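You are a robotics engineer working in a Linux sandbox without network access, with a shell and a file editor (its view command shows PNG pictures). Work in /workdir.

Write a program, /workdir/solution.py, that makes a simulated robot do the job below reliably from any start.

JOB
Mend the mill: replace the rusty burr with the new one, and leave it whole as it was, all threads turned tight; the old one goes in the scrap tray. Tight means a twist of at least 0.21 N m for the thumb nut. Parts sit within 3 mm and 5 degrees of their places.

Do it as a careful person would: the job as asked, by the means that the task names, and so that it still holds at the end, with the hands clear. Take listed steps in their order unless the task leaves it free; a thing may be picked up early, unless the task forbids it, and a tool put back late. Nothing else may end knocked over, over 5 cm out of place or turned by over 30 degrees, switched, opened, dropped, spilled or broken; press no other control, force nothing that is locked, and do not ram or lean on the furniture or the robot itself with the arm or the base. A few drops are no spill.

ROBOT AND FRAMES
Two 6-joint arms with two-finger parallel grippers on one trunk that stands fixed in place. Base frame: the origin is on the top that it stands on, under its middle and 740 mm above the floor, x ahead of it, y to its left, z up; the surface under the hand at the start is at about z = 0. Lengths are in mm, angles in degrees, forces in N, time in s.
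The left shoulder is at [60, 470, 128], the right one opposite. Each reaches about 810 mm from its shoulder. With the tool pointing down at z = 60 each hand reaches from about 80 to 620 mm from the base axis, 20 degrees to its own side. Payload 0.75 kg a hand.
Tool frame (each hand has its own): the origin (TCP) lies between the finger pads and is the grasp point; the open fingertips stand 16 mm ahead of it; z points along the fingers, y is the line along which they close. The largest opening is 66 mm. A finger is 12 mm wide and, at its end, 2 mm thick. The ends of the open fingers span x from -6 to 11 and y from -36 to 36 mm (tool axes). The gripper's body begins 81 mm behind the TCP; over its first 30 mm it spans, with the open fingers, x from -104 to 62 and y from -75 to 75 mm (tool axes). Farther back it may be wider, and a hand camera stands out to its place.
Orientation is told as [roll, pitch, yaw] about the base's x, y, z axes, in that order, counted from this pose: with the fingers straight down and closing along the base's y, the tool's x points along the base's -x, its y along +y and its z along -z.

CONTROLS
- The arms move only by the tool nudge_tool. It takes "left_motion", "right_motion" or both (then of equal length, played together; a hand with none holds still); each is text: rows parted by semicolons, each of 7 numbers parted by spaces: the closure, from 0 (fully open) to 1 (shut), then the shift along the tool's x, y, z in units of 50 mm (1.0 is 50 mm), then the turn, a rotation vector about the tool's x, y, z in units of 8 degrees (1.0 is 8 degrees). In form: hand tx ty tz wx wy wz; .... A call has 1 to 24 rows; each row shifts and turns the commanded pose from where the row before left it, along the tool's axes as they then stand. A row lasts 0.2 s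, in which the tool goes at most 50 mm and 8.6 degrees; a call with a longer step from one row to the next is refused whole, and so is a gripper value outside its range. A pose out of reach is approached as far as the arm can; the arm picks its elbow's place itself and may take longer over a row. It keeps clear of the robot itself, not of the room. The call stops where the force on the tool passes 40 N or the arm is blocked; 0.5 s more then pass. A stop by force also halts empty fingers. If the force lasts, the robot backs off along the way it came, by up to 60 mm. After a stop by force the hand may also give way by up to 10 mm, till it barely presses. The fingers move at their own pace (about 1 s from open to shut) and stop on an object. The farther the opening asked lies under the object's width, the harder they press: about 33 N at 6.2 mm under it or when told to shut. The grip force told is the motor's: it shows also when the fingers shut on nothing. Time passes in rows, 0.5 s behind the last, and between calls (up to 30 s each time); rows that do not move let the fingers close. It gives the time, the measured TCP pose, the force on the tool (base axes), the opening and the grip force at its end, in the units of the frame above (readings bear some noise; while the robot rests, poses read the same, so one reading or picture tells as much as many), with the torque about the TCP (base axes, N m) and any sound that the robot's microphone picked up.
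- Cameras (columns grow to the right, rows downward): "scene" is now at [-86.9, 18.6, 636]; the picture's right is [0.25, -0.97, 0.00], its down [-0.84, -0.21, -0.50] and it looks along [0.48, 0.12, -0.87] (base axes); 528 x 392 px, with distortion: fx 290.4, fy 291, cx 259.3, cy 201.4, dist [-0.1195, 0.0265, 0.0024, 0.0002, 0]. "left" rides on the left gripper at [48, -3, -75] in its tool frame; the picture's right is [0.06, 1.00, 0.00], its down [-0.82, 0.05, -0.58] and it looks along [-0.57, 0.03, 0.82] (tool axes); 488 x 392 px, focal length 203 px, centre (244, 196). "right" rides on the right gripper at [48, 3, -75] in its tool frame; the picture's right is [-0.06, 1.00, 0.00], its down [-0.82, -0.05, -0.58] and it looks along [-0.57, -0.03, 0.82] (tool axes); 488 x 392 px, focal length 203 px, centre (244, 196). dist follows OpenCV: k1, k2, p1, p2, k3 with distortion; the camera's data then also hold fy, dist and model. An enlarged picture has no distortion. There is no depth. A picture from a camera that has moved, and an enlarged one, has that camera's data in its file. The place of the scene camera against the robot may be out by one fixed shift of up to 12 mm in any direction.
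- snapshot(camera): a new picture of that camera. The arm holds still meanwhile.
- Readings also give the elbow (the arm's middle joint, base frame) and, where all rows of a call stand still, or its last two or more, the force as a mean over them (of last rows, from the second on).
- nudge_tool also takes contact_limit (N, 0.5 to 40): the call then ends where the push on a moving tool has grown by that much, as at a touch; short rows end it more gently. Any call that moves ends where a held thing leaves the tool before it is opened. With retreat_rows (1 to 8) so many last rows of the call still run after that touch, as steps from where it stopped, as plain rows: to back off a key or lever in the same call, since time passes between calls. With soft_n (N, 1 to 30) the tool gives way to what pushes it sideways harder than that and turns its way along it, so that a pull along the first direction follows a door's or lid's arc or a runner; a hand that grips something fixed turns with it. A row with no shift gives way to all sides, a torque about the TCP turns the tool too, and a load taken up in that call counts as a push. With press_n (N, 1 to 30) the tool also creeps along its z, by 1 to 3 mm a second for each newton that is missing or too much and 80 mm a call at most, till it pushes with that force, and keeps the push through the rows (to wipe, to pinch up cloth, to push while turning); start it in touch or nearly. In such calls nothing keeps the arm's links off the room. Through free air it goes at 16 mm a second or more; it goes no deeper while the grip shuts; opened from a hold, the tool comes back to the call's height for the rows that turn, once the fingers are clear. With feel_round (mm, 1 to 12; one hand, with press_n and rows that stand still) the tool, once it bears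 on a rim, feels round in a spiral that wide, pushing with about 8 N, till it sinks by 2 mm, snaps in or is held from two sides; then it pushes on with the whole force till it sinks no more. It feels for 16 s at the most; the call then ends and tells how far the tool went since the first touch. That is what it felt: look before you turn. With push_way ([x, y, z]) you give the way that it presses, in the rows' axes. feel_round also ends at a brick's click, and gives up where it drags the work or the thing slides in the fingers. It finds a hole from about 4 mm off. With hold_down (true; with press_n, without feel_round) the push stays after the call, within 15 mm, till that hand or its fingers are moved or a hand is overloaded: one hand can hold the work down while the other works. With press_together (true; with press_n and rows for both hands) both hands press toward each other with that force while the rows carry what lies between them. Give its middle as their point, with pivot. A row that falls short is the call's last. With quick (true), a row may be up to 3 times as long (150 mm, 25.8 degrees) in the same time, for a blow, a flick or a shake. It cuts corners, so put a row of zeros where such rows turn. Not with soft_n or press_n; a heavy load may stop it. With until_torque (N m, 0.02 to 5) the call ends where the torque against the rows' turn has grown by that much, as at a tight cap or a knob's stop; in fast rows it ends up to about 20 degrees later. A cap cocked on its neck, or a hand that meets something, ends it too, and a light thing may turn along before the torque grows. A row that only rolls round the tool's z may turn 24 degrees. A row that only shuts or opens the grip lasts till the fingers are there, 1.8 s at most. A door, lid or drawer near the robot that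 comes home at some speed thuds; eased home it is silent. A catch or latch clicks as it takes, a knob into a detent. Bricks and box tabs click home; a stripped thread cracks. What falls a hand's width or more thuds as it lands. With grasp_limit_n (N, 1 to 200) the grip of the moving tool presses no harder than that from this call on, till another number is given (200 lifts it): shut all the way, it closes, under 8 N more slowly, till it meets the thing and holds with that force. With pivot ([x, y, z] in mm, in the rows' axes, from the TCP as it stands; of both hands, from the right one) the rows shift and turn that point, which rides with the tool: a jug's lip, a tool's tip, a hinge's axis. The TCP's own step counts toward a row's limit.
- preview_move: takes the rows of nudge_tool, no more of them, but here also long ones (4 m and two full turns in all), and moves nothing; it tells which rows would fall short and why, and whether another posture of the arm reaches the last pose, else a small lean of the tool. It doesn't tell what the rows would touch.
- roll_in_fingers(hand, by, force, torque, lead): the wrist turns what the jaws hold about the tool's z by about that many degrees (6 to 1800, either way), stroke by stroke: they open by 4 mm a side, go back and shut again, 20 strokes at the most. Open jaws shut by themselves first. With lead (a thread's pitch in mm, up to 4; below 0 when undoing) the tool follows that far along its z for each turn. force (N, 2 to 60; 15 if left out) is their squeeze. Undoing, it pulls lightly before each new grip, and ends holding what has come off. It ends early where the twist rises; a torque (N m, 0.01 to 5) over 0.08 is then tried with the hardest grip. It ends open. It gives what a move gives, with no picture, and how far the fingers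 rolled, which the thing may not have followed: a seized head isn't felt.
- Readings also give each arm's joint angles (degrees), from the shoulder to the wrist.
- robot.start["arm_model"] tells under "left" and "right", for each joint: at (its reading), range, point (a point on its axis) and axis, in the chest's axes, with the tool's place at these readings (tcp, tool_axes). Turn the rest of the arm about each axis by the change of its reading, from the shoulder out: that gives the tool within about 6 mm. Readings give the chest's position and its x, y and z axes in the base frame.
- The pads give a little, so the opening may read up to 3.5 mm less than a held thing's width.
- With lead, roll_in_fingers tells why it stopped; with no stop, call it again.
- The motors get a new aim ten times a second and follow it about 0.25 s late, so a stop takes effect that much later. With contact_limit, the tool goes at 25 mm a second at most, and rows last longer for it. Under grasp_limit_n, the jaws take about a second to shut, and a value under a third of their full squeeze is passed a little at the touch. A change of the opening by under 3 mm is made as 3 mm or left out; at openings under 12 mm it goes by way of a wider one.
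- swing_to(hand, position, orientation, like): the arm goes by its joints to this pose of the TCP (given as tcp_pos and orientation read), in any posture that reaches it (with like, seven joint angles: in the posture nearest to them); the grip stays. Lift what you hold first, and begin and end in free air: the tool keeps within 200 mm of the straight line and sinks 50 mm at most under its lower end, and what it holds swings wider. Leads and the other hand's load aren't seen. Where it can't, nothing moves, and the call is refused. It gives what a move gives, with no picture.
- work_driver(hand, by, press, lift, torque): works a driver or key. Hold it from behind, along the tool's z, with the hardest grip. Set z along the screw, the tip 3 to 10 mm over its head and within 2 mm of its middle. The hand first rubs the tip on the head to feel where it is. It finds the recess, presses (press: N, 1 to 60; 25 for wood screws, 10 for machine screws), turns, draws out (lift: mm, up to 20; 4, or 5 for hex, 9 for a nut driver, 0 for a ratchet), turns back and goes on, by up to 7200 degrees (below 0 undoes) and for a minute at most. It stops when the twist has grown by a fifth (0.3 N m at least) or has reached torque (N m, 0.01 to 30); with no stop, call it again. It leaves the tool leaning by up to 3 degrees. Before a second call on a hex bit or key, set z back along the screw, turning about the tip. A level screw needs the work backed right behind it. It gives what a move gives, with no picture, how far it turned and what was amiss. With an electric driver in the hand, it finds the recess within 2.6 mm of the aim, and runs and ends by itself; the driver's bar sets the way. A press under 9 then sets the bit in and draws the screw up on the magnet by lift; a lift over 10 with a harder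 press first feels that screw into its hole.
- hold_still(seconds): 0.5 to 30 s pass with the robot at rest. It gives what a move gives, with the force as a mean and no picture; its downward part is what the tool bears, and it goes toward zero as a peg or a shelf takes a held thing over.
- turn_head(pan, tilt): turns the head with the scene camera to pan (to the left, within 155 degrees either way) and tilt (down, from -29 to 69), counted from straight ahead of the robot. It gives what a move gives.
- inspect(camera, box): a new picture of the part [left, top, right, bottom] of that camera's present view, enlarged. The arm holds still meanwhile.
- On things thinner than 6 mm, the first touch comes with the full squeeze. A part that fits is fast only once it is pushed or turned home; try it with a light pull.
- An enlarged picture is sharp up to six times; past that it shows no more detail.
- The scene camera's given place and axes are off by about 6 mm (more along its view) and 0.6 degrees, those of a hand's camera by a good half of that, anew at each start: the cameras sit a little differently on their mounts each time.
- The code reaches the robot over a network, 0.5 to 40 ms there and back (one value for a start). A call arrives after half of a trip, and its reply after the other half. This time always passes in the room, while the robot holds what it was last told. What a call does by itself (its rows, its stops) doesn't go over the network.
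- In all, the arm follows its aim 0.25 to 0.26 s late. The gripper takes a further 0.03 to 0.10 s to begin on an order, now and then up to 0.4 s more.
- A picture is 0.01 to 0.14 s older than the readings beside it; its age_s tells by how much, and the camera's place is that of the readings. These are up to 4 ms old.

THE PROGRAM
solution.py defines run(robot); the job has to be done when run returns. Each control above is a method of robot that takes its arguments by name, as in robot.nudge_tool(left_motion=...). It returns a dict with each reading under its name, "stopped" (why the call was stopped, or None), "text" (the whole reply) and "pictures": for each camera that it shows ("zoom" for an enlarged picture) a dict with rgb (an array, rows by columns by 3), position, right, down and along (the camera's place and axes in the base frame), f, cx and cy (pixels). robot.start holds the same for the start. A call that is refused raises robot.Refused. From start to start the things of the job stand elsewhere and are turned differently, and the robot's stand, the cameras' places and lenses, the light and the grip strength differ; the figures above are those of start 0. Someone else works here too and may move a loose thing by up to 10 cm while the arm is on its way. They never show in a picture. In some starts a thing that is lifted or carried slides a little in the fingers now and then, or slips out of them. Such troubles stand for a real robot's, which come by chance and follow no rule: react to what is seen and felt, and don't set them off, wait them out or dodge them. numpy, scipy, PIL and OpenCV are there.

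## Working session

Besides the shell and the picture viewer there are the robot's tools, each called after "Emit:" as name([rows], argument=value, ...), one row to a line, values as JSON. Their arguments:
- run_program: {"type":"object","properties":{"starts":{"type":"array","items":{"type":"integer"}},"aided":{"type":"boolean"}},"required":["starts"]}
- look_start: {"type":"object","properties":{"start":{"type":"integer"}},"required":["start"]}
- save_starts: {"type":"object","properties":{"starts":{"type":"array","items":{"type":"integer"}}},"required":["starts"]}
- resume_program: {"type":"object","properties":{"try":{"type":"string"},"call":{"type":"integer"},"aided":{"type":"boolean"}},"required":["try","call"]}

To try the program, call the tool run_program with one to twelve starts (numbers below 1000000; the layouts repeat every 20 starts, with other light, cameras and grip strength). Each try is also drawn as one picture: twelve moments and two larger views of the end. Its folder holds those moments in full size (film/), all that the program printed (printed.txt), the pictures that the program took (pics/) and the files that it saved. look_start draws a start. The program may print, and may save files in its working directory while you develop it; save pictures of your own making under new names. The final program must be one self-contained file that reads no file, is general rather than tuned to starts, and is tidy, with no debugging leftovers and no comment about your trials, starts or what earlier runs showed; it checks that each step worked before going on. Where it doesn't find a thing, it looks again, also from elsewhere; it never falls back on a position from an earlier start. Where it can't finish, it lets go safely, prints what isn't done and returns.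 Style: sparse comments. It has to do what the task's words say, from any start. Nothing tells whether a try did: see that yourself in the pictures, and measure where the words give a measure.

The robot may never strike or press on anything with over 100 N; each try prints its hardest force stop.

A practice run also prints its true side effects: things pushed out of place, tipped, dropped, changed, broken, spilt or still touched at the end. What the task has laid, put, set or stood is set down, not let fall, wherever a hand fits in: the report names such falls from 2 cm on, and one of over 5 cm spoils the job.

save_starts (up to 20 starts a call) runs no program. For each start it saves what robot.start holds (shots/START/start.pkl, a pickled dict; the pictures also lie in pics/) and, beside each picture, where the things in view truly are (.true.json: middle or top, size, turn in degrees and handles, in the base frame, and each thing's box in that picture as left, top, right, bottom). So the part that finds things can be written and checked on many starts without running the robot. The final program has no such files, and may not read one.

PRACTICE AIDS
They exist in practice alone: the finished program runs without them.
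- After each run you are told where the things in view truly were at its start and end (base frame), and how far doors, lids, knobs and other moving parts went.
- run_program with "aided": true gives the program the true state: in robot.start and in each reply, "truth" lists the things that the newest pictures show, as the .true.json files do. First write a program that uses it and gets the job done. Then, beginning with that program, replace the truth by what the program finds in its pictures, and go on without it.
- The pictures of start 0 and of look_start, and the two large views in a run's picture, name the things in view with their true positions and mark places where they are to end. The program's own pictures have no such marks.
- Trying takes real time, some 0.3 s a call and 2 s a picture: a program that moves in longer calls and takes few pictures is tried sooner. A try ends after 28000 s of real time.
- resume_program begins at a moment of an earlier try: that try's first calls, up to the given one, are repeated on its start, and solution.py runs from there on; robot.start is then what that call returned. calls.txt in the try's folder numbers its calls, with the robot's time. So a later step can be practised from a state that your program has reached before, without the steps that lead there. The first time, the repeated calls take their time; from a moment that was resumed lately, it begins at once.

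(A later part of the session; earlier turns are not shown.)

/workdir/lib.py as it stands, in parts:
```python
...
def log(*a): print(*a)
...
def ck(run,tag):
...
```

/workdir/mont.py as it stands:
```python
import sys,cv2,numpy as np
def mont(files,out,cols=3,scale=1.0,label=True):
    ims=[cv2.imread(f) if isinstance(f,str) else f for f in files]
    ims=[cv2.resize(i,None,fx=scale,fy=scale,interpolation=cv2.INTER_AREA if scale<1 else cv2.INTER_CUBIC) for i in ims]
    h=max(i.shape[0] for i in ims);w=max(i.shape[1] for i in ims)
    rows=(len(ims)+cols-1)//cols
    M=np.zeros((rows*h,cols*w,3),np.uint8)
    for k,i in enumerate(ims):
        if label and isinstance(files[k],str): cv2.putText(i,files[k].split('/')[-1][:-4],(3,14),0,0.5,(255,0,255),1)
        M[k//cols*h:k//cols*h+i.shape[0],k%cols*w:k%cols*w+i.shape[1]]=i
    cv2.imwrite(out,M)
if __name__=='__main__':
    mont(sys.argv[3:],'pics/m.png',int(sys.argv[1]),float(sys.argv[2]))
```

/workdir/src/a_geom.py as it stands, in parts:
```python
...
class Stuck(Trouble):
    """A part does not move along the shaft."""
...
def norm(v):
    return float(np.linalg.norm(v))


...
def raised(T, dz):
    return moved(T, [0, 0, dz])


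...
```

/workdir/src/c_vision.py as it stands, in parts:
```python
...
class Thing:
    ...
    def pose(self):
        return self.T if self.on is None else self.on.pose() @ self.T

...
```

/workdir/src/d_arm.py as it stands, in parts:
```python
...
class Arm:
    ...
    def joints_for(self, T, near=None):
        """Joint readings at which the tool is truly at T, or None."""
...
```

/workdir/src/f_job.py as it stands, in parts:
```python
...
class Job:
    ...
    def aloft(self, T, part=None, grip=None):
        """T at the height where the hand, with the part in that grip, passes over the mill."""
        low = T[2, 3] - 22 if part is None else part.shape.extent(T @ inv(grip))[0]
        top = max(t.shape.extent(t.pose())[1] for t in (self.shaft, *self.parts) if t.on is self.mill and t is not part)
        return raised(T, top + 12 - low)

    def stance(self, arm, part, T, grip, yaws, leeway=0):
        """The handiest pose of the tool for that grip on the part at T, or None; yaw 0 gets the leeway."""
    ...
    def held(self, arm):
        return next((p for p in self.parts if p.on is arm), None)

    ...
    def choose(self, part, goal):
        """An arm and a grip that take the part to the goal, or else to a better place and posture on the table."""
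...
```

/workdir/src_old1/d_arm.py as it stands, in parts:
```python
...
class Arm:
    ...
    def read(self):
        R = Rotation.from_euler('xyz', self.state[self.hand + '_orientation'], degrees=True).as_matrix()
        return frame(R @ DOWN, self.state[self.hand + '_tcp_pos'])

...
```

View /workdir/pics/m.png

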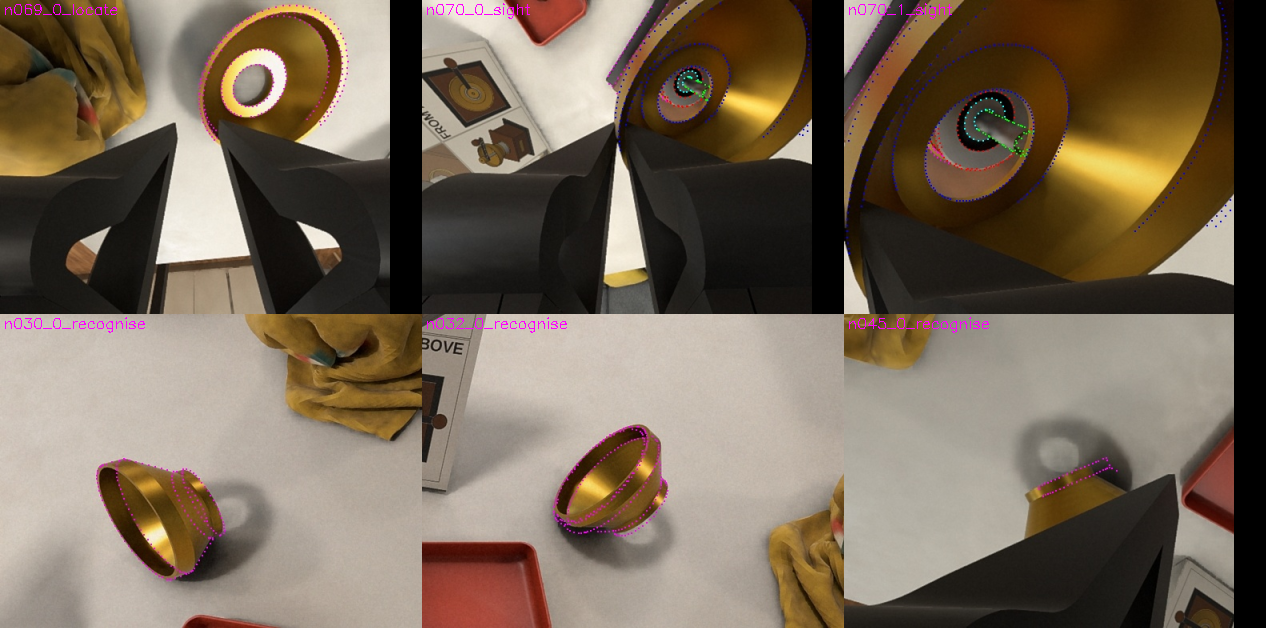

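```bash
cd /workdir && cat > t26.py <<'EOF'
import glob,re,numpy as np,collections
runs=[d for d in sorted(glob.glob('runs/039_*')+glob.glob('runs/044_*')+glob.glob('runs/056_*')) if d[5:] not in('056_start1502','044_start1019','044_start1022')]
big=[];held=collections.defaultdict(list);sag=[];droop=[]
for d in runs:
    L=open(d+'/log.txt').read().split('\n')
    for i,l in enumerate(L):
        m=re.match(r'\[(\d+)\]\s+miss \[(.*?)\].* (True|False)',l)
        if m:
            v=np.array(m[2].split(),float)
            if m[3]=='True' and int(m[1])>40:
                big.append((np.linalg.norm(v),d[5:],m[1],v[:3].round()))
                sag.append(v[2])
        m=re.match(r'\[(\d+)\] held (\D+) ([\d.]+) \[(.*?)\] at \[(.*?)\]',l)
        if m:
            held[m[2]].append(float(m[3])); v=np.array(m[4].split(),float)
            if np.abs(v[:3]).max()>4 or np.abs(v[3:]).max()>6: droop.append((d[14:],m[1],m[2][:4],m[3],v.round().astype(int).tolist()))
b=np.array([x[0] for x in big]); print(len(b),np.percentile(b,[50,90,99,99.8]).round(1),'sag',np.percentile(sag,[0,1,10]))
for x in sorted(big,key=lambda x:-x[0])[:6]: print('%.0f'%x[0],*x[1:])
for k,v in held.items(): print(k,len(v),np.percentile(v,[0,3,10,50]).round(2))
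for x in droop[:30]: print(*x)
EOF
python3 t26.py; cat > t27.py <<'EOF'
from lib import *
import traceback
j=ck('runs/056_start1019','step123')
for a in j.arms: a.send=lambda *x,**k: (_ for _ in ()).throw(Stuck('would move'))
arm,grip,b=j.choose(j.crank,None); H=j.stance(arm,j.crank,j.crank.pose(),grip,(0,)); print(arm.hand,H[:3,3],arm.joints_for(H),arm.q)
hover=raised(H,25); hover[2,3]=max(hover[2,3],j.aloft(hover)[2,3]); print(hover[:3,3],arm.joints_for(hover),j.aloft(H,j.crank,grip)[2,3], arm.joints_for(j.aloft(H,j.crank,grip)))
EOF
python3 t27.py
```

```text
2368 [ 1.7  4.6 10.5 14.4] sag [-12.08    -7.5933  -2.353 ]
16 044_start1023 577 [-16.  -0.   2.]
16 039_start12 571 [15. -2. -4.]
15 039_start31 552 [14. -1. -4.]
15 044_start1036 544 [-14.   1.  -4.]
15 044_start1036 268 [11.  2. -9.]
14 056_start1509 547 [-14.   3.   1.]
thumb nut 55 [0.7  0.71 0.72 0.78]
crank 58 [0.68 0.69 0.7  0.77]
hopper 86 [0.11 0.43 0.59 0.68]
ring burr 54 [0.69 0.71 0.74 0.79]
rusty burr 21 [0.75 0.76 0.79 0.83]
new burr 38 [0.68 0.7  0.73 0.76]
1 336 hopp 0.63 [-3, -4, 4, 5, -1, 2]
24 368 hopp 0.59 [0, -4, 4, 5, 0, 0]
28 359 hopp 0.50 [0, -6, 8, 8, -1, 0]
30 160 hopp 0.60 [2, -4, 5, 6, 0, 0]
30 357 hopp 0.66 [0, -5, 5, 6, 0, 0]
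31 154 hopp 0.79 [-4, 0, 6, 1, 0, 0]
1035 362 hopp 0.64 [2, -5, 4, 6, 0, 0]
1036 368 hopp 0.45 [1, -3, 9, 4, -1, 0]
1048 154 hopp 0.63 [1, -4, 5, 5, -1, 0]
1048 371 hopp 0.65 [-3, -5, 6, 7, 1, 1]
1048 392 hopp 0.59 [-1, -4, 3, 5, 0, 0]
1022 149 hopp 0.73 [1, -8, 20, 8, -4, 0]
1022 423 hopp 0.59 [1, -4, 4, 5, -1, 0]
left [299.34  16.59 194.63] [-64.53  37.79  39.72   3.01 104.35  36.49] [-87.64   8.16 112.71   0.54  56.21 -49.12]
[299.34  16.59 240.68] None 233.4217764041158 [-64.53  46.28  15.94   3.35 119.61  37.36]
```

```bash
cd /workdir && wc -l src/*.py && cat src/d_arm.py
```

```text
  229 src/a_geom.py
   44 src/b_shapes.py
  248 src/c_vision.py
  282 src/d_arm.py
   73 src/dev.py
   55 src/e_table.py
  963 src/f_job.py
 1894 total


# ---------------------------------------------------------------- arms

WRIST = 200.0


class Chain:
    """Kinematics of one arm, from the model that the robot gives."""

    def __init__(self, start, hand):
        model = start['arm_model'][hand]
        chest = frame(np.array(start['chest axes'], float).T, start['chest position'])
        self.used = [i for i, axis in enumerate(model['axis']) if np.any(axis)]
        self.at, self.range, point, axis = (np.array(model[k], float)[self.used]
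                                            for k in ('at', 'range', 'point', 'axis'))
        # The left arm is a mirror image of the right; its joints are counted like the right one's.
        self.sense = np.where([True, False, False, True, False, True], np.sign(axis[0, 2]), 1)
        self.at, self.range = self.at * self.sense, np.sort(self.range * self.sense[:, None])
        self.point, self.axis = apply(chest, point), unit(axis * self.sense[:, None]) @ chest[:3, :3].T
        axes = Rotation.from_matrix(np.array(model['tool_axes'], float).T).as_matrix()
        self.home = chest @ frame(axes, model['tcp'])

    def forward(self, q):
        """The tool's pose, its Jacobian and the joints' places."""
        T, joints = np.eye(4), []
        for R, axis, point in zip(turn(self.axis * (q - self.at)[:, None]), self.axis, self.point):
            joints.append((T[:3, :3] @ axis, apply(T, point)))
            T = T @ frame(R, point - R @ point)
        T = T @ self.home
        axis, point = np.array(joints).transpose(1, 0, 2)
        return T, np.c_[np.radians(np.cross(axis, T[:3, 3] - point)), axis].T, point

    def inverse(self, goal, q):
        weight = np.array([1, 1, 1, 4, 4, 4.0])
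        for _ in range(40):
            T, J, _ = self.forward(q)
            miss, J = gap(T, goal) * weight, J * weight[:, None]
            if np.abs(miss).max() < 0.01:
                return q
            step = np.linalg.solve(J.T @ J + 0.02 * np.eye(6), J.T @ miss)
            q = q + step * min(1, 20 / np.abs(step).max())
        return None


class Arm:
    """One arm. Poses given to it are true poses; it allows for its joints' offsets, sag and friction."""

    def __init__(self, robot, hand):
        self.robot, self.hand = robot, hand
        self.chain = Chain(robot.start, hand)
        self.shoulder = self.chain.point[1]
        self.offsets, self.base, self.closure, self.views = np.zeros(6), np.eye(4), 0.0, []
        self.lag = np.c_[np.zeros(6), [0.15, 0.42, 0.42, 0.15, 0.25, 0.15]]
        self.doubt = np.tile(np.diag([0.7, 0.08]) ** 2, (6, 1, 1))
        self.fingers = Thing('fingers', None, np.eye(4), self)
        self.update(robot.start)
        self.rest()
        self.begin_descent()
        self.view = Picture(robot.start['pictures'][hand])
        self.mount = inv(self.read) @ self.view.T

    def update(self, reply):
        self.state = {k: v for k, v in reply.items() if k != 'pictures'}
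        R = Rotation.from_euler('xyz', reply[self.hand + '_orientation'], degrees=True).as_matrix()
        self.read = frame(R @ DOWN, reply[self.hand + '_tcp_pos'])
        q = np.array(reply[self.hand + '_joint angles'], float)[self.chain.used] * self.chain.sense
        exact = self.chain.inverse(self.read, q)
        self.q = q if exact is None else exact
        self.true = self.base @ self.chain.forward(self.q + self.offsets)[0]
        self.width = reply[self.hand + '_gripper_width']
        self.fingers.shape = finger_bulk(self.width)
        self.force = np.array(reply[self.hand + '_contact_force'])
        self.twist = float(np.array(reply[self.hand + '_ft_torque']) @ self.read[:3, 2])
        show(self)  #DEV

    def pose(self):
        return self.true

    def rest(self):
        """After a call that chose its own end, the command stands where the arm is."""
        self.aim, self.goal, self.side = self.read, self.true, np.zeros(6)

    def azimuth(self, p):
        return bearing(p[:2] - self.shoulder[:2])

    def joints_for(self, T, near=None):
        """Joint readings at which the tool is truly at T, or None."""
        T = inv(self.base) @ T
        if near is None:
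            near = np.array([self.azimuth(apply(T, [0, 0, -200])), 0, 90, 0, 80, 0])
            near[5] = wrap(near[0] - bearing(T[:3, 1]) + 90)
        q = self.chain.inverse(T, near + self.offsets)
        return None if q is None else q - self.offsets

    def reaches(self, *poses, margin=4):
        """A margin below zero lets the arm come nearer to being stretched out."""
        low = np.maximum(self.chain.range[:, 0] + max(margin, 1), np.array([-180, -180, 22, -85, 8, -180]) + margin)
        high = self.chain.range[:, 1] - max(margin, 1)
        for T in poses:
            q = self.joints_for(T)
            if q is None or (q < low).any() or (q > high).any() or q[3] > 85:
                return False
        return True

    def forearm(self, T):
        joints = apply(self.base, self.chain.forward(self.joints_for(T) + self.offsets)[2])
        return np.linspace(joints[2], joints[4], 14)

    def send(self, aims, **options):
        """Plays a row for each commanded pose; tells whether all of them were played."""
        rows = []
        for T in aims:
            start, d = self.aim, gap(self.aim, T)
            rolled = norm(np.cross(d[3:], T[:3, 2])) < 0.01
            n = int(max(norm(d[:3]) / 49, norm(d[3:]) / (24.01 if rolled else 8.5))) + 1
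            for k in range(n):
                last, self.aim = self.aim, moved(start, d * (k + 1) / n)
                step = inv(last) @ self.aim
                rows.append([self.closure, *step[:3, 3] / 50, *rotvec(step[:3, :3]) / 8])
        for first in range(0, len(rows), 24):
            text = '; '.join(' '.join('%.5f' % v for v in row) for row in rows[first:first + 24])
            try:
                self.update(self.robot.nudge_tool(**{self.hand + '_motion': text}, **options))
            except self.robot.Refused as refusal:
                raise Trouble('a move was refused: %s' % refusal)
            if self.state['stopped']:
                self.rest()
                return False
            if 'out of reach' in self.state['text']:
                self.rest()
                self.aim = self.chain.forward(self.q + self.lag[:, 0])[0]
                self.doubt[:, 0, 0] += 0.5 ** 2
                raise Trouble('the %s arm fell short' % self.hand)
        return True

    def move(self, *poses, step=35.0, free=True):
        """Goes through the poses on straight lines. A free move also teaches it the joints' lag."""
        aims, last, q, side = [], self.true, self.q, self.side
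        for end in poses:
            d = gap(last, end)
            rows = max(norm(d[:3]) / step, norm(d[3:]) / min(5.5, 1 + step / 4))
            n = int(np.ceil(1.5 * rows)) if rows > 1 else 1
            for t in np.arange(1, n + 1) / n:
                ahead = self.joints_for(moved(last, d * t * t * (3 - 2 * t)), q)
                if ahead is None:
                    raise Trouble('a pose is out of reach')
                side, q = np.where(np.abs(ahead - q) > 0.015, np.sign(ahead - q), side), ahead
                aims.append(self.chain.forward(q + self.lag[:, 0] + self.lag[:, 1] * side)[0])
            last = end
        self.goal, self.side = last, side
        self.doubt[:, 0, 0] += 0.03 ** 2 + (0.01 * np.abs(q - self.q).max()) ** 2
        if not self.send(aims + aims[-1:]):
            raise (Slip if 'left the tool' in self.state['stopped'] else Trouble)(self.state['stopped'])
        log('   miss', self.miss(), 'lag', self.lag.T.ravel(), free)  #DEV
        if norm(self.miss()) > 25:
            raise Trouble('the %s arm did not get there' % self.hand)
        for lag, doubt, way, short in zip(self.lag, self.doubt, side, q - self.q) if free else ():
            h = np.array([1, way])
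            gain = doubt @ h / (h @ doubt @ h + 0.07 ** 2)
            lag[:] = np.clip(lag + gain * short, [-3, 0.03], [3, 0.9])
            doubt -= np.outer(gain, h @ doubt)

    def miss(self):
        return gap(self.goal, self.true)

    def arrived(self, within):
        miss = self.miss()
        return max(norm(miss[:2]), abs(miss[2]) / 2, norm(miss[3:])) < within

    def settle(self, T, within=0.8, tries=4, step=10.0):
        """Moves to T and trims till the tool rests that near to it."""
        for _ in range(tries):
            self.move(T, step=step)
            if self.arrived(within):
                break

    def swung(self, T, d):
        """T with the tool shifted sideways by the wrist alone, which has less friction than the arm."""
        shift = T[:3, :3].T @ np.r_[d, -(d @ T[:2, 2]) / min(T[2, 2], -0.5)] * np.degrees(1) / WRIST
        return jog(T, np.array([0, 0, 0, -shift[1], shift[0], 0]), -WRIST)

    def begin_descent(self):
        self.trim, self.slack = np.zeros(2), None

    def sink(self, T, centre=False):
        """One step of a steady descent. Returns how far the tool is held up beyond its usual lag."""
        drop = self.goal[2, 3] - T[2, 3]
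        self.move(self.swung(T, self.trim), step=6, free=False)
        short = self.miss()[2]
        self.slack = np.clip(short, 1, 3.5) if self.slack is None else min(short, self.slack + 0.08 * abs(drop))
        if centre and short - self.slack < 1:
            self.trim = np.clip(self.trim - 0.7 * gap(T, self.true)[:2], -2.5, 2.5)
        return short - self.slack

    def stir(self, radius, rock):
        """Feels round in a spiral. Returns how far the tool is then still held up."""
        T, t = self.goal, np.arange(1, 23) / 22
        circle = np.c_[np.cos(19 * t), np.sin(19 * t)] * radius * (0.25 + 0.75 * t[:, None])
        poses = [self.swung(T, d) @ upright(yaw=a) for d, a in zip(circle, rock * np.sin(28 * t))]
        self.move(*poses, T, step=10, free=False)
        return self.miss()[2] - self.slack

    def roll(self, by, advance=0.0, rate=23.9, **options):
        """Turns about the tool's z while it goes on along it."""
        n, start = int(np.ceil(abs(by) / rate)), self.aim
        self.goal = self.goal @ upright(0, 0, advance, by)
        return self.send([start @ upright(0, 0, advance * t, by * t) for t in np.arange(1, n + 1) / n], **options)

    def grip(self, width, **options):
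        self.closure = float(np.clip(1 - width / 66, 0, 1))
        self.send([self.aim] * 2, **options)

    def feel(self):
        self.update(self.robot.hold_still(seconds=0.5))
        return self.twist

    def look(self, at=None, zoom=1.0):
        T = self.view.T = self.true @ self.mount
        if at is None:
            return Picture(self.robot.snapshot(camera=self.hand)['pictures'][self.hand], T, self.view.white)
        reply = self.robot.inspect(camera=self.hand, box=self.view.box_round(at, zoom))
        return Picture(reply['pictures']['zoom'], T, self.view.white)

    def find_mount(self):
        """Measures where the camera sits from the dark fingers against the light table."""
        pic = self.look(apply(self.true, [0, 0, 0]), 2)
        grey = pic.img.max(2, keepdims=True)
        dark = np.percentile(grey, 15)
        pic.img = np.repeat(np.clip(grey, dark + 35, dark + 150), 3, 2)
        tips, along = Thing('fingertips', finger_edges(self.width), self.true), pic.T[:3, 2]
        best = (0.0, self.true)
        for depth in range(-12, 13, 3):
            tips.T = moved(self.true, depth * along)
            shift, _ = pic.best_shift(pic.outline([tips]), 35)
            tips.T = moved(tips.T, pic.T[:3, :2] @ shift * 98 / pic.f)
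            fit([pic], {tips: [4, 4, 4, 0.3, 0.3, 0.3]}, [tips], widths=(5, 3, 2, 1.2))
            best = max(best, (share(tips), tips.T), key=lambda b: b[0])
        tips.T = best[1]
        note('mount', [pic], [tips], best[0], (inv(best[1]) @ pic.T)[:3, 3])  #DEV
        if best[0] > 0.78:
            self.mount = inv(best[1]) @ pic.T
        return best[0] > 0.78

    def learn(self, seen, information, anchor, height):
        """Adds a view of the anchor, seen at another pose than its own, and fits the joints' offsets anew."""
        known = np.linalg.inv(np.linalg.inv(information) + np.diag([0.5, 0.5, 0.5, 0.15, 0.15, 0.2]) ** 2)
        self.views.append((self.q, inv(self.true) @ seen, np.linalg.cholesky(known).T))
        pivot = upright(z=height)

        def base(v):
            return upright(*anchor[:2, 3] + v[6:8], v[8]) @ upright(yaw=v[9]) @ upright(*-anchor[:2, 3])

        def misses(v):
            out = [v / [1.2, 0.6, 0.8, 2.5, 2, 3, 12, 12, 1.0, 2]]
            for q, relative, weight in self.views:
                T = base(v) @ self.chain.forward(q + v[:6])[0] @ relative
                out.append(weight @ gap(np.eye(4), inv(anchor @ pivot) @ T @ pivot))
            return np.concatenate(out)

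        v = least_squares(misses, np.zeros(10), loss='soft_l1', f_scale=3).x
        self.offsets, self.base = v[:6], base(v)
        self.update(self.state)
        self.goal = self.true
        log('learn', self.hand, v, misses(v)[10:].round(1))  #DEV


class Head:
    """The scene camera."""

    def __init__(self, robot):
        self.robot, self.error = robot, np.eye(4)
        self.view = Picture(robot.start['pictures']['scene'])

    def look(self, at=None, zoom=1.0):
        if at is None:
            pic = self.view = Picture(self.robot.snapshot(camera='scene')['pictures']['scene'])
        else:
            reply = self.robot.inspect(camera='scene', box=self.view.box_round(at, zoom))
            pic = Picture(reply['pictures']['zoom'], None, self.view.white)
        pic.T = self.error @ pic.T
        return pic
```

```bash
cd /workdir && sed -n 1,480p src/f_job.py
```

```text
# ---------------------------------------------------------------- the job

TIP, THREAD_START, PITCH = 198.0, 194.0, 1.0
STROKE, STRETCHED, TOPPLING = 320, -10, 132
TIGHT, AIM_TWIST, WRIST_FRICTION = 0.21, 0.29, 0.05
ANY_YAW = range(0, 360, 10)
NEARLY = [3, 3, 2, 0.4, 0.4, 0.5]


def pinch(height, ahead, pitch=0.0, aside=0.0):
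    """A grip, in the part's frame: the pads meet it at that height, that far ahead of the TCP."""
    return hand_at([0, aside, height], 0, pitch) @ upright(-3, 0, -ahead)


def fan(height, ahead, pitches=range(-175, 180, 10), aside=0.0):
    return [pinch(height, ahead, pitch, aside) for pitch in pitches]


def grips_at(p, rolls, yaws, grips):
    return [frame(turn([roll, 0, 0]), p) @ upright(yaw=yaw) @ grip for roll, yaw, grip in product(rolls, yaws, grips)]


class Part(Thing):
    """A part of the mill, with its seat on the shaft and the heights where it can catch on the way there.

    Its holds are pairs of a width and grips: the first for working with it, the others for picking it up anyhow.
    """

    def __init__(self, name, shape, tint, radius, seat, gates, spare, holds, yaws=ANY_YAW):
        super().__init__(name, shape, upright(z=seat))
        self.tint, self.radius, self.seat, self.gates = tint, radius, seat, gates
        self.spare, self.holds, self.yaws = spare, holds, yaws
        self.width, self.rest, self.lean, self.play = holds[0][0], seat, 0, 2.4
        self.centre = np.array([0, 0, shape.mid]) if yaws is ANY_YAW else np.array([41.0, 0, 5])
        self.knob = [] if yaws is ANY_YAW else corners(((77, -5, 19), (87, 5, 29)))
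        self.lost = self.handled = self.balked = False
        self.blocked, self.absent = [], []

    @property
    def opening(self):
        return min(66, self.width + self.spare)

    def seated(self):
        lean = 8 if self.name == 'crank' else 5
        return (norm(self.T[:2, 3]) < self.play and self.seat - 4 < self.T[2, 3] < self.rest + 2.8
                and tilt(self.T) < lean and (self.yaws is ANY_YAW or abs(bearing(self.T[:3, 0])) < 10))

    def fallen(self):
        return tilt(self.pose()) > 33

    def handy(self, H):
        return tilt(H) > 108 and abs(H[2, 1]) < (0.8 if self.lean == TOPPLING else 0.5)

    def laying(self, grip):
        """The tool's pose for setting the part down at the origin from that grip, leaning as planned."""
        axis = grip[:3, int(abs(grip[2, 1]) < 0.7)] if self.yaws is ANY_YAW else np.array([1.0, 0, 0])
        turns = [turn(side * self.lean * axis) for side in (1, -1)]
        T = max((frame(R, -R @ self.centre) for R in turns), key=lambda T: tilt(T @ grip))
        return raised(T, -self.shape.extent(T)[0]) @ grip

    def spread(self, shift, height, lean, turning):
        return [shift, shift, height, lean, lean, 0 if self.yaws is ANY_YAW else turning]


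def make_parts():
    def by_ends(length, radius):
        return length, grips_at([0, 0, length / 2], [90], (0, 180), [pinch(radius, 9)])

    burr = 19, 97, (TIP, 188, 178), 13, [(37, fan(10, 11, (33, 40, 47))), (37, fan(10, 10)), by_ends(28, 1)]
    ring = [(52.5, fan(22, 5, (25, 35, 45))), (52.5, fan(17, 7)), by_ends(34, 18)]
    hopper = [(3.5, fan(44, 9, [0], -50.5) + fan(44, 9, [0], 50.5)),
              (3.5, fan(46, 10, range(-50, 51, 10), -50.5) + fan(46, 10, range(-50, 51, 10), 50.5)),
              (61, fan(4, 11, range(115, 250, 10)))]
    crank = [(20, [upright(yaw=yaw) @ pinch(5, 11.5) for yaw in (0, 180)]),
             (25.5, grips_at([82.3, 0, 26], [0], (90, 270), fan(0, 8, range(-125, 126, 10)))),
             (20, grips_at([0, 0, 5], [0], (0, 180), fan(0, 11.5, range(-45, 46, 15)))),
             (10, grips_at([0, 0, 5], (90, -90), (0, 180), fan(0, 11, range(-45, 46, 15)))),
             (12, grips_at([56, 0, 2.5], [180], (0, 180), fan(0, 11.5, range(-45, 46, 15))))]
    nut = [(26.5, [pinch(10.5, 7.5)]), (26.5, fan(10.5, 7.5)), (26.5, fan(9, 12.5)), by_ends(16, 1)]
    return [Part('rusty burr', BURR, RUST, *burr), Part('new burr', BURR, STEEL, *burr),
            Part('ring burr', RING, STEEL, 27, 93, (97,), 14, ring),
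            Part('hopper', HOPPER, BRASS, 52, 119, (127,), 20, hopper),
            Part('crank', CRANK, IRON, 55, 178, (TIP, 188), 18, crank, (0,)),
            Part('thumb nut', NUT, BRASS, 14, 188, (TIP,), 17, nut)]


class Job:
    def __init__(self, robot):
        self.robot, self.head = robot, Head(robot)
        self.arms = [Arm(robot, 'left'), Arm(robot, 'right')]
        self.mill = Thing('mill', MILL, np.eye(4))
        self.shaft = Thing('shaft', SHAFT, np.eye(4), self.mill)
        self.tray = Thing('scrap tray', TRAY, np.eye(4))
        self.fixed = [Thing('mast', MAST, np.eye(4))]
        self.fixed += [Thing('arm base', ARM_BASE, upright(*arm.shoulder[:2])) for arm in self.arms]
        self.parts = self.old, self.new, self.ring, self.hopper, self.crank, self.nut = make_parts()
        for part in self.parts:
            part.on = self.mill
        self.nut.rest = THREAD_START
        self.new.on, self.new.lost = None, True
        self.threaded = self.tight = True
        self.checked, self.map, self.part = False, None, None

    def on_mill(self):
        return [self.mill, self.shaft] + [p for p in self.parts if p.on is self.mill and not p.lost]

    def landmarks(self):
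        covered = (self.ring, self.old, self.new) if self.hopper.on is self.mill else ()
        return [t for t in self.on_mill() if t not in covered]

    def in_sight(self):
        """All that can hide an edge."""
        parts = [p for p in self.parts if not p.lost or p.on is self.mill]
        return [self.mill, self.shaft] + parts + [arm.fingers for arm in self.arms]

    # ------------------------------------------------------------ moving about

    def over_floor(self, T, width, floor):
        return apply(T, HAND_BODY)[:, 2].min() > floor + 16 and finger_bulk(width).extent(T)[0] > floor - 2

    def clearance(self, T, width, apart=None):
        """The room that the hand has at T."""
        if not self.over_floor(T, width, min(0, apart.shape.extent(apart.pose())[0]) if apart else 0):
            return 0.0
        body = apply(T, HAND_BODY)
        points = np.vstack([body] + [apply(T, lattice(box)) for box in finger_bulk(width).boxes])
        things = [self.mill, self.shaft, self.tray, *self.fixed]
        things += [p for p in self.parts if p is not apart and not p.lost and p.on not in self.arms]
        seated = apart is not None and norm(T[:2, 3] - self.mill.T[:2, 3]) < 60 and T[2, 3] > 100
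        return min(t.shape.distance(apply(inv(t.pose()), body if seated else points)) for t in things)

    def aloft(self, T, part=None, grip=None):
        """T at the height where the hand, with the part in that grip, passes over the mill."""
        low = T[2, 3] - 22 if part is None else part.shape.extent(T @ inv(grip))[0]
        top = max(t.shape.extent(t.pose())[1] for t in (self.shaft, *self.parts) if t.on is self.mill and t is not part)
        return raised(T, top + 12 - low)

    def stance(self, arm, part, T, grip, yaws, leeway=0):
        """The handiest pose of the tool for that grip on the part at T, or None; yaw 0 gets the leeway."""
        options = []
        for yaw in yaws:
            H = T @ upright(yaw=yaw) @ grip
            swing = abs(wrap(bearing(-H[:3, 0]) - arm.azimuth(H[:3, 3]))) - leeway * (yaw == 0)
            lean = 180 - tilt(H)
            cost = swing * (0.1 + lean / 100) + lean + 200 * abs(H[2, 1])
            cost += 150 * sum(abs(H[:3, 1] @ way) > 0.8 for way in part.blocked)
            cost += 0.4 * norm(gap(arm.true, H)[3:]) * (norm(gap(arm.true, H)[:3]) < 130)
            if part.handy(H):
                options.append((cost, H))
        options.sort(key=lambda option: option[0])
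        for (room, margin), (_, H) in product(((15, 4), (4, 4), (1, 0), (1, STRETCHED)), options):
            top = self.aloft((erect(H @ inv(grip)) @ grip) if tilt(T) < 10 else H, part, grip)
            if self.clearance(H, part.opening, part) > room and self.within_reach(arm, H, top, margin):
                return H
        return None

    def within_reach(self, arm, T, top, margin=4):
        return arm.reaches(T, top, margin=margin) and all(
            t.shape.distance(apply(inv(t.pose()), arm.forearm(T))) > 55 for t in self.on_mill() + self.fixed[:1])

    def held(self, arm):
        return next((p for p in self.parts if p.on is arm), None)

    def travel(self, arm, T):
        """Up, across and down to T, with the other arm out of the way."""
        self.park(*(other for other in self.arms if other is not arm))
        self.fly(arm, T)

    def fly(self, arm, T):
        part = self.held(arm)
        load = (part, inv(part.T)) if part else ()
        path = [raised(P, max(0, self.aloft(P, *load)[2, 3] - P[2, 3])) for P in (arm.true, T)]
        ease = np.r_[80 * unit(np.r_[arm.shoulder[:2] - arm.true[:2, 3], 0]), 50 * np.cross(UP, arm.true[:3, 2])]
        eased = [moved(path[0], ease * k * way) for k in np.arange(9) / 8 for way in np.repeat(np.eye(2), 3, 1)]
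        path[0] = next((P for P in eased if arm.reaches(P, margin=0)), path[0])
        q = arm.joints_for(T)
        if q is None:
            raise Trouble('a pose is out of reach')
        if abs(q[5] - arm.q[5]) > 80:
            between = arm.chain.forward((q + arm.q) / 2 + arm.offsets)[0]
            path.insert(1, frame(between[:3, :3], (path[0][:3, 3] + path[1][:3, 3]) / 2))
        arm.move(*path, T, step=30 if part else 38)
        if part:
            self.check_held(arm, part)

    def check_held(self, arm, part):
        """A thin wall leaves too small an opening to tell by, so then it looks."""
        if arm.width < 1.5 and not (part.width < 6 and self.measure_held(arm, part, [arm.look()])):
            raise Slip('the %s is not in the fingers' % part.name)

    def park(self, *arms):
        for arm in arms:
            T = hand_at([arm.shoulder[0] + 230, arm.shoulder[1], 300], 0)
            if norm(gap(arm.true, T)) > 30:
                self.fly(arm, T)

    def view_pose(self, arm, target, forward, ahead, pitch=0.0, swing=0.0):
        """A pose that has the target that far ahead of the tool and forward of its axis."""
        for more, aside in product(range(0, 50, 5), (0, 20, -20)):
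            T = hand_at(target, arm.azimuth(target) + swing + aside, pitch + more) @ upright(forward, 0, -ahead)
            if self.clearance(T, 66) > 15 and self.within_reach(arm, T, self.aloft(T)):
                return T
        raise Trouble('no place to look from')

    # ------------------------------------------------------------ finding things

    def survey(self):
        """Finds the mill and the tray with the scene camera and maps the bare table."""
        self.park(*self.arms)
        for pan in (None, 0, 25, -25):
            if pan is not None:
                self.robot.turn_head(pan=pan, tilt=60)
            pic = self.head.look()
            if self.find_mill(pic) and self.find_tray(pic):
                self.find_leaflet(pic)
                self.map = self.map or Map(pic)
                self.arms.sort(key=lambda arm: norm(arm.shoulder[:2] - self.mill.T[:2, 3]))
                return
        raise Trouble('the mill or the scrap tray was not found')

    def find_mill(self, pic):
        mill = self.mill
        things = [t for t in self.landmarks() if t is not self.crank]
        if self.map is None:
            places = [upright(x, y) for x in range(120, 500, 80) for y in range(-400, 401, 80)]
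            start = seek(pic, mill, [self.hopper, self.nut], places, 28)[0][1]
            guesses = [start @ upright(yaw=a) for a in range(0, 90, 10)]
        else:
            guesses = [moved(erect(mill.T), [x, y, -mill.T[2, 3], 0, 0, a])
                       for x, y, a in product((-70, 0, 70), (-70, 0, 70), range(-40, 41, 10))]
        mill.T = seek(pic, mill, things, guesses, 22)[0][1]
        spread = {mill: [15, 15, 10, 0.6, 0.6, 5]}
        fit([pic], spread, things)
        near = self.head.look(apply(mill.T, [0, 0, 110]), 2.8)
        fit([near], spread, things, widths=(6, 4, 2.5, 1.5, 1))
        found = share(*things) > 0.45
        if self.map is None:
            options = []
            for T in [mill.T @ upright(yaw=a) for a in range(0, 360, 90)]:
                mill.T = T
                fit([near], {mill: [0.3] * 6}, [self.crank], things, (2, 1.2))
                options.append((share(self.crank), T))
            mill.T = max(options, key=lambda option: option[0])[1]
            log('crank', [round(o[0], 2) for o in options])  #DEV
        note('mill', [near], self.on_mill(), share(*things), mill.T[:3, 3], bearing(mill.T[:3, 0]), tilt(mill.T))  #DEV
        if found:
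            level = erect(mill.T)
            level[2, 3] = 0
            correction = level @ inv(mill.T)
            self.head.error, pic.T, mill.T = correction @ self.head.error, correction @ pic.T, level
        return found

    def find_tray(self, pic):
        T = Map(pic, 18).tray()
        if T is not None:
            self.tray.T = T
        return T is not None

    def find_leaflet(self, pic):
        page = Thing('page', LEAFLET_OUTLINE, np.eye(4))
        guesses = [upright(x, y, 0, a) for x, y, a in product((400, 480, 560), range(-320, 321, 80), range(-30, 31, 6))]
        page.T = seek(pic, page, [page], guesses, 22)[0][1]
        fit([pic], {page: [10, 10, 3, 1, 3, 4]}, [page])
        log('leaflet', share(page), apply(page.T, [96, 0, 133]), bearing(page.T[:3, 0]))  #DEV
        if share(page) > 0.42:
            self.fixed[3:] = [Thing('leaflet', LEAFLET, erect(page.T, 130))]

    def calibrate(self, arm):
        """Learns the arm's errors from views of the mill, which the scene camera checks has stayed put."""
        for _ in range(3):
            if arm.views:
                return
            self.park(*self.arms)
            for yaw in np.array([45, 0, -45]) * -np.sign(arm.shoulder[1]):
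                arm.move(hand_at(arm.true[:3, 3], yaw))
                if arm.find_mount():
                    break
            self.survey()
            anchor = self.mill.T
            for forward, ahead, pitch in ((130, 150, 0), (140, 100, 25), (30, 110, 0)):
                self.travel(arm, self.view_pose(arm, apply(anchor, [0, 0, 150]), forward, ahead, pitch))
                information = self.measure(arm, 120, 1.8, [8, 8, 8, 3, 3, 3], 20 if arm.views else 45)[1]
                if information is not None:
                    arm.learn(self.mill.T, information, anchor, MILL.mid)
                self.mill.T = anchor
            self.survey()
            if len(arm.views) < 2 or norm(gap(anchor, self.mill.T)) > 4:
                arm.views = []
        if not arm.views:
            raise Trouble('the %s hand does not see the mill' % arm.hand)

    def measure(self, arm, height, zoom, spread, reach=0, free=None):
        """Fits the mill, and any free parts, to new pictures; their information is None if it isn't there."""
        mill, things, others = self.mill, self.landmarks(), self.in_sight()
        wide, part, kept = arm.look(), self.held(arm), self.mill.T
        if reach:
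            guesses = [mill.T @ upright(yaw=a) for a in (0, -4, 4, -8, 8)]
            mill.T = seek(wide, mill, things, guesses, reach, others, level=False)[0][1]
            fit([wide], {mill: spread}, things, others)
        pics = [wide, arm.look(apply(mill.T, [0, 0, height]), zoom)]
        if part and not self.measure_held(arm, part, pics):
            mill.T = kept
            raise Stuck('the %s has shifted in the fingers' % part.name)
        information = refine(pics, {mill: spread, **(free or {})}, things, others, (8, 6, 4, 3, 2, 1.5, 1, 1))
        note('sight', pics, things + [part] * bool(part), 'all %.2f' % share(*things), ' '.join('%s %.2f' % (t.name[:3], share(t)) for t in things), mill.T[:3, 3], rotvec(mill.T[:3, :3]), *['%s %s' % (t.name, gap(np.eye(4), t.T).round(1)) for t in free or ()], others=others)  #DEV
        return pics, information if share(*things) > 0.4 else None

    def sight(self, arm, height, zoom=2.0, free=None):
        """Brings the mill's pose, as this hand sees it at that height, up to date; gives the pictures."""
        kept = {t: t.T for t in self.on_mill()}
        for spread, reach in ((NEARLY, 0), ([8, 8, 3, 0.5, 0.5, 3], 50)):
            pics, information = self.measure(arm, height, zoom, spread, reach, free)
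            stands = tilt(self.mill.T) < 3 and abs(self.mill.T[2, 3]) < 6
            if information is not None and (stands if reach else share(*self.landmarks()) > 0.55):
                self.mill.T = erect(self.mill.T, height)
                return pics
            for thing, T in kept.items():
                thing.T = T
        raise Astray('the mill is not where it was')

    def measure_held(self, arm, part, pics):
        """Fits the part's pose in the fingers, where it may have slid or swung; tells whether it is there."""
        others, kept = self.in_sight(), part.T
        spread = {part: part.spread(1.5, 1.5, 3, 2)}
        refine(pics, spread, [part], others)
        best = share(part), part.T
        if best[0] < 0.7:
            axis = np.eye(6)[3 if part is self.hopper else 4]
            shifted = [raised(arm.true, -slid) @ jog(np.eye(4), swing * axis, 10) @ kept
                       for swing, slid in product((0, -7, 7, -14, 14, -22, 22, -32, 32, -44, 44), (0, 6, 12, 18))]
            for _, T in seek(pics[0], part, [part], shifted, 12, others, level=False)[:4]:
                part.T = inv(arm.true) @ T
                refine(pics, spread, [part], others)
                best = max(best, (share(part) - 0.03, part.T), key=lambda b: b[0])
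        part.T = best[1] if best[0] > 0.42 else kept
        log('held', part.name, best[0], gap(kept, part.T), 'at', part.T[:3, 3])  #DEV
        return best[0] > 0.42

    def floor_under(self, pic, uv, height):
        """Where the middle of a loose thing at that pixel is, on the mill's lid or else on the table."""
        p = pic.on_level(uv, 93 + height)
        on_lid = np.abs(apply(inv(self.mill.T), p)[:2]).max() < 63
        return p if on_lid else pic.on_level(uv, 3 + height)

    def recognise(self, pics, part, uv, reach):
        """The part's best pose near that pixel of the last picture, however it lies, and its score."""
        if part.yaws is ANY_YAW:
            turns = [(0, 0), (180, 0), *product((22, 45), range(0, 360, 30)), *product((68, 90, 120, 150), range(0, 360, 20))]
            turns = [turn([0, 0, yaw]) @ turn([0, lean, 0]) for lean, yaw in turns]
        else:
            turns = [turn([0, 0, yaw]) @ turn([0, pitch, 0]) @ turn([roll, 0, 0])
                     for roll, pitch in ((0, 0), (72, 3), (-72, 3), (180, -16)) for yaw in range(0, 360, 10)]
        guesses, others = [], self.in_sight()
        for R in turns:
            T = frame(R, -R @ part.centre)
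            guesses.append(moved(T, self.floor_under(pics[-1], uv, -part.shape.extent(T)[0])))
        found = seek(pics[-1], part, [part], guesses, reach, others)
        options = []
        for _, T in found[:7] + [next(f for f in found if tilt(f[1]) < 1)]:
            part.T = T
            fit(pics, {part: part.spread(5, 5, 10, 8)}, [part], others, (5, 3, 2, 1.3, 1))
            options.append((pics[-1].likeness(part, others) + 0.05 * (tilt(part.T) < 30) - self.doubt(part), part.T))
        score, part.T = max(options, key=lambda option: option[0])
        note('recognise', pics, [part], part.name, score, part.T[:3, 3], tilt(part.T), [(round(s, 2), round(tilt(T))) for s, T in options], others=others)  #DEV
        return score

    def doubt(self, part):
        """What speaks against a loose part at its pose: another thing is there, or a closer look didn't show it."""
        middle = apply(part.T, part.centre)
        core = [middle, [*middle[:2], part.shape.extent(part.T)[0] + 7]]
        taken = any(t.shape.distance(apply(inv(t.pose()), core)) < (20 if t in self.fixed else 3)
                    for t in self.in_sight()[:-2] + self.fixed if t is not part)
        return 0.3 * (taken and not self.round_shaft(part)) + 0.12 * sum(norm(p - middle) < 25 for p in part.absent)

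    def round_shaft(self, part):
        bore = min(r for r, _ in part.shape.profile or [(4, 0)])
        return norm(apply(inv(self.mill.T) @ part.pose(), [0, 0, part.shape.mid])[:2]) < bore + 3 and not part.fallen()

    def pick_out(self, camera, part, likely, count):
        """Tries the patches of the part's tint in that camera's view; tells whether one is the part."""
        wide = camera.look()
        seen = Map(wide, part.centre[2])
        blobs = [(score - (norm(xy - likely[:2]) / 600 if likely is not None else 0), xy)
                 for score, xy in seen.blobs(part.tint, min(part.radius, 18 if part is self.crank else 52))
                 if self.map.top[self.map.cell(xy)] or norm(xy - self.mill.T[:2, 3]) < 190]
        if likely is not None and seen.seen[seen.cell(likely)]:
            blobs.append((0.3, likely[:2]))
        best = 0.0, part.T
        for _, xy in sorted(blobs, key=lambda blob: -blob[0])[:count]:
            p = np.r_[xy, part.centre[2]]
            size = wide.f * part.radius / norm(p - wide.T[:3, 3])
            near = camera.look(p, np.clip(70 / size, 1.2, 6))
            reach = int(min(130, 2 * size * near.f / wide.f))
            score = self.recognise([near], part, near.project(p), reach)
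            best = max(best, (score, part.T), key=lambda b: b[0])
            if score > 0.68:
                break
        part.T = best[1]
        return best[0] > 0.55

    def search(self, part):
        """Looks for a part whose place is not known: from the head, then from the hands."""
        part.put_on(None)
        last, likely = part.T, apply(part.T, part.centre) if part.handled else None
        self.survey()
        found = part is self.old and self.in_tray(part) or any(
            self.pick_out(camera, part, likely, count) for camera, count in self.lookouts())
        part.T = part.T if found else last
        middle = apply(part.T, part.centre)
        if self.round_shaft(part):
            self.calibrate(self.arms[0])
            if not self.inspect(self.arms[0], part):
                part.absent.append(middle)
        elif found:
            part.lost = False
            if part is self.old and (np.abs(apply(inv(self.tray.T), middle)) < [48, 38, 35]).all():
                part.put_on(self.tray)
        if part.lost and not found:
            raise Trouble('the %s was not found' % part.name)

    def in_tray(self, part):
        middle = apply(self.tray.T, [0, 0, 18])
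        pic = self.head.look(middle, 6)
        return self.recognise([pic], part, pic.project(middle), 110) > 0.6

    def lookouts(self):
        """Aims one camera after another at the table."""
        yield self.head, 4
        for pan, down in ((35, 66), (-35, 66), (80, 66), (-80, 66), (0, 60)):
            self.robot.turn_head(pan=pan, tilt=down)
            yield self.head, 3
        for arm, (x, y) in product(self.arms, ((0, 0), (90, 0), (0, 130), (0, -130), (-130, 0), (60, 300), (60, -300))):
            try:
                self.calibrate(arm)
                self.travel(arm, self.view_pose(arm, self.mill.T[:3, 3] + [x, y, 0], 20, 270, 10))
            except Trouble:
                continue
            yield arm, 3

    # ------------------------------------------------------------ taking and laying down

    def choose(self, part, goal):
        """An arm and a grip that take the part to the goal, or else to a better place and posture on the table."""
        (part.width, grips), pose, part.lean = part.holds[0], part.pose(), 0
        for goal, arm, grip in product((goal, None), self.arms, () if part.fallen() else grips):
            if self.stance(arm, part, pose, grip, part.yaws) is not None and \
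                    (goal is None or self.stance(arm, part, goal, grip, part.yaws) is not None):
                return arm, grip, False
        leans = (14, 24, 32, 90, TOPPLING) if part.fallen() else (0,)
        for part.lean, (part.width, grips) in product(leans, part.holds[1:] if part.on is None else ()):
            options = []
            for grip, arm in product(grips, self.arms):
                end = part.laying(grip)
                if not part.handy(end) or not self.over_floor(end, part.opening, 1):
                    continue
                H = self.stance(arm, part, pose, grip, part.yaws)
                if H is not None:
                    cost = (180 - tilt(H)) ** 2 + (180 - tilt(end)) ** 2 + 400 * self.arms.index(arm)
                    options.append((cost + 100 * max(0, 12 - self.clearance(H, part.opening, part)), arm, grip))
            if options:
                return (*min(options, key=lambda option: option[0])[1:], True)
        if part.on is self.mill:
            raise Trouble('the %s cannot be reached on the mill' % part.name)
        part.absent.append(apply(pose, part.centre))
        part.lost = True
        raise Awkward('the %s is out of reach' % part.name)

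    def locate(self, arm, part):
        """Measures a loose part from above it."""
        others, wide, expected = self.in_sight(), arm.look(), apply(part.T, part.centre)
        part.T = seek(wide, part, [part], [part.T], 25, others)[0][1]
        best = 0.0, part.T
        for again in (False, True):
            if again and (best[0] > 0.58 or self.recognise([wide], part, wide.project(expected), 90) < 0.45):
                break
            middle = apply(part.T, part.centre)
            pics = [wide, arm.look(middle, np.clip(norm(middle - wide.T[:3, 3]) / part.radius / 2.5, 1.3, 4))]
            for part.T in [part.T] + [jog(part.T, np.array([0, 0, 0, 180, 0, 0]), 10.5)] * (part is self.nut):
```

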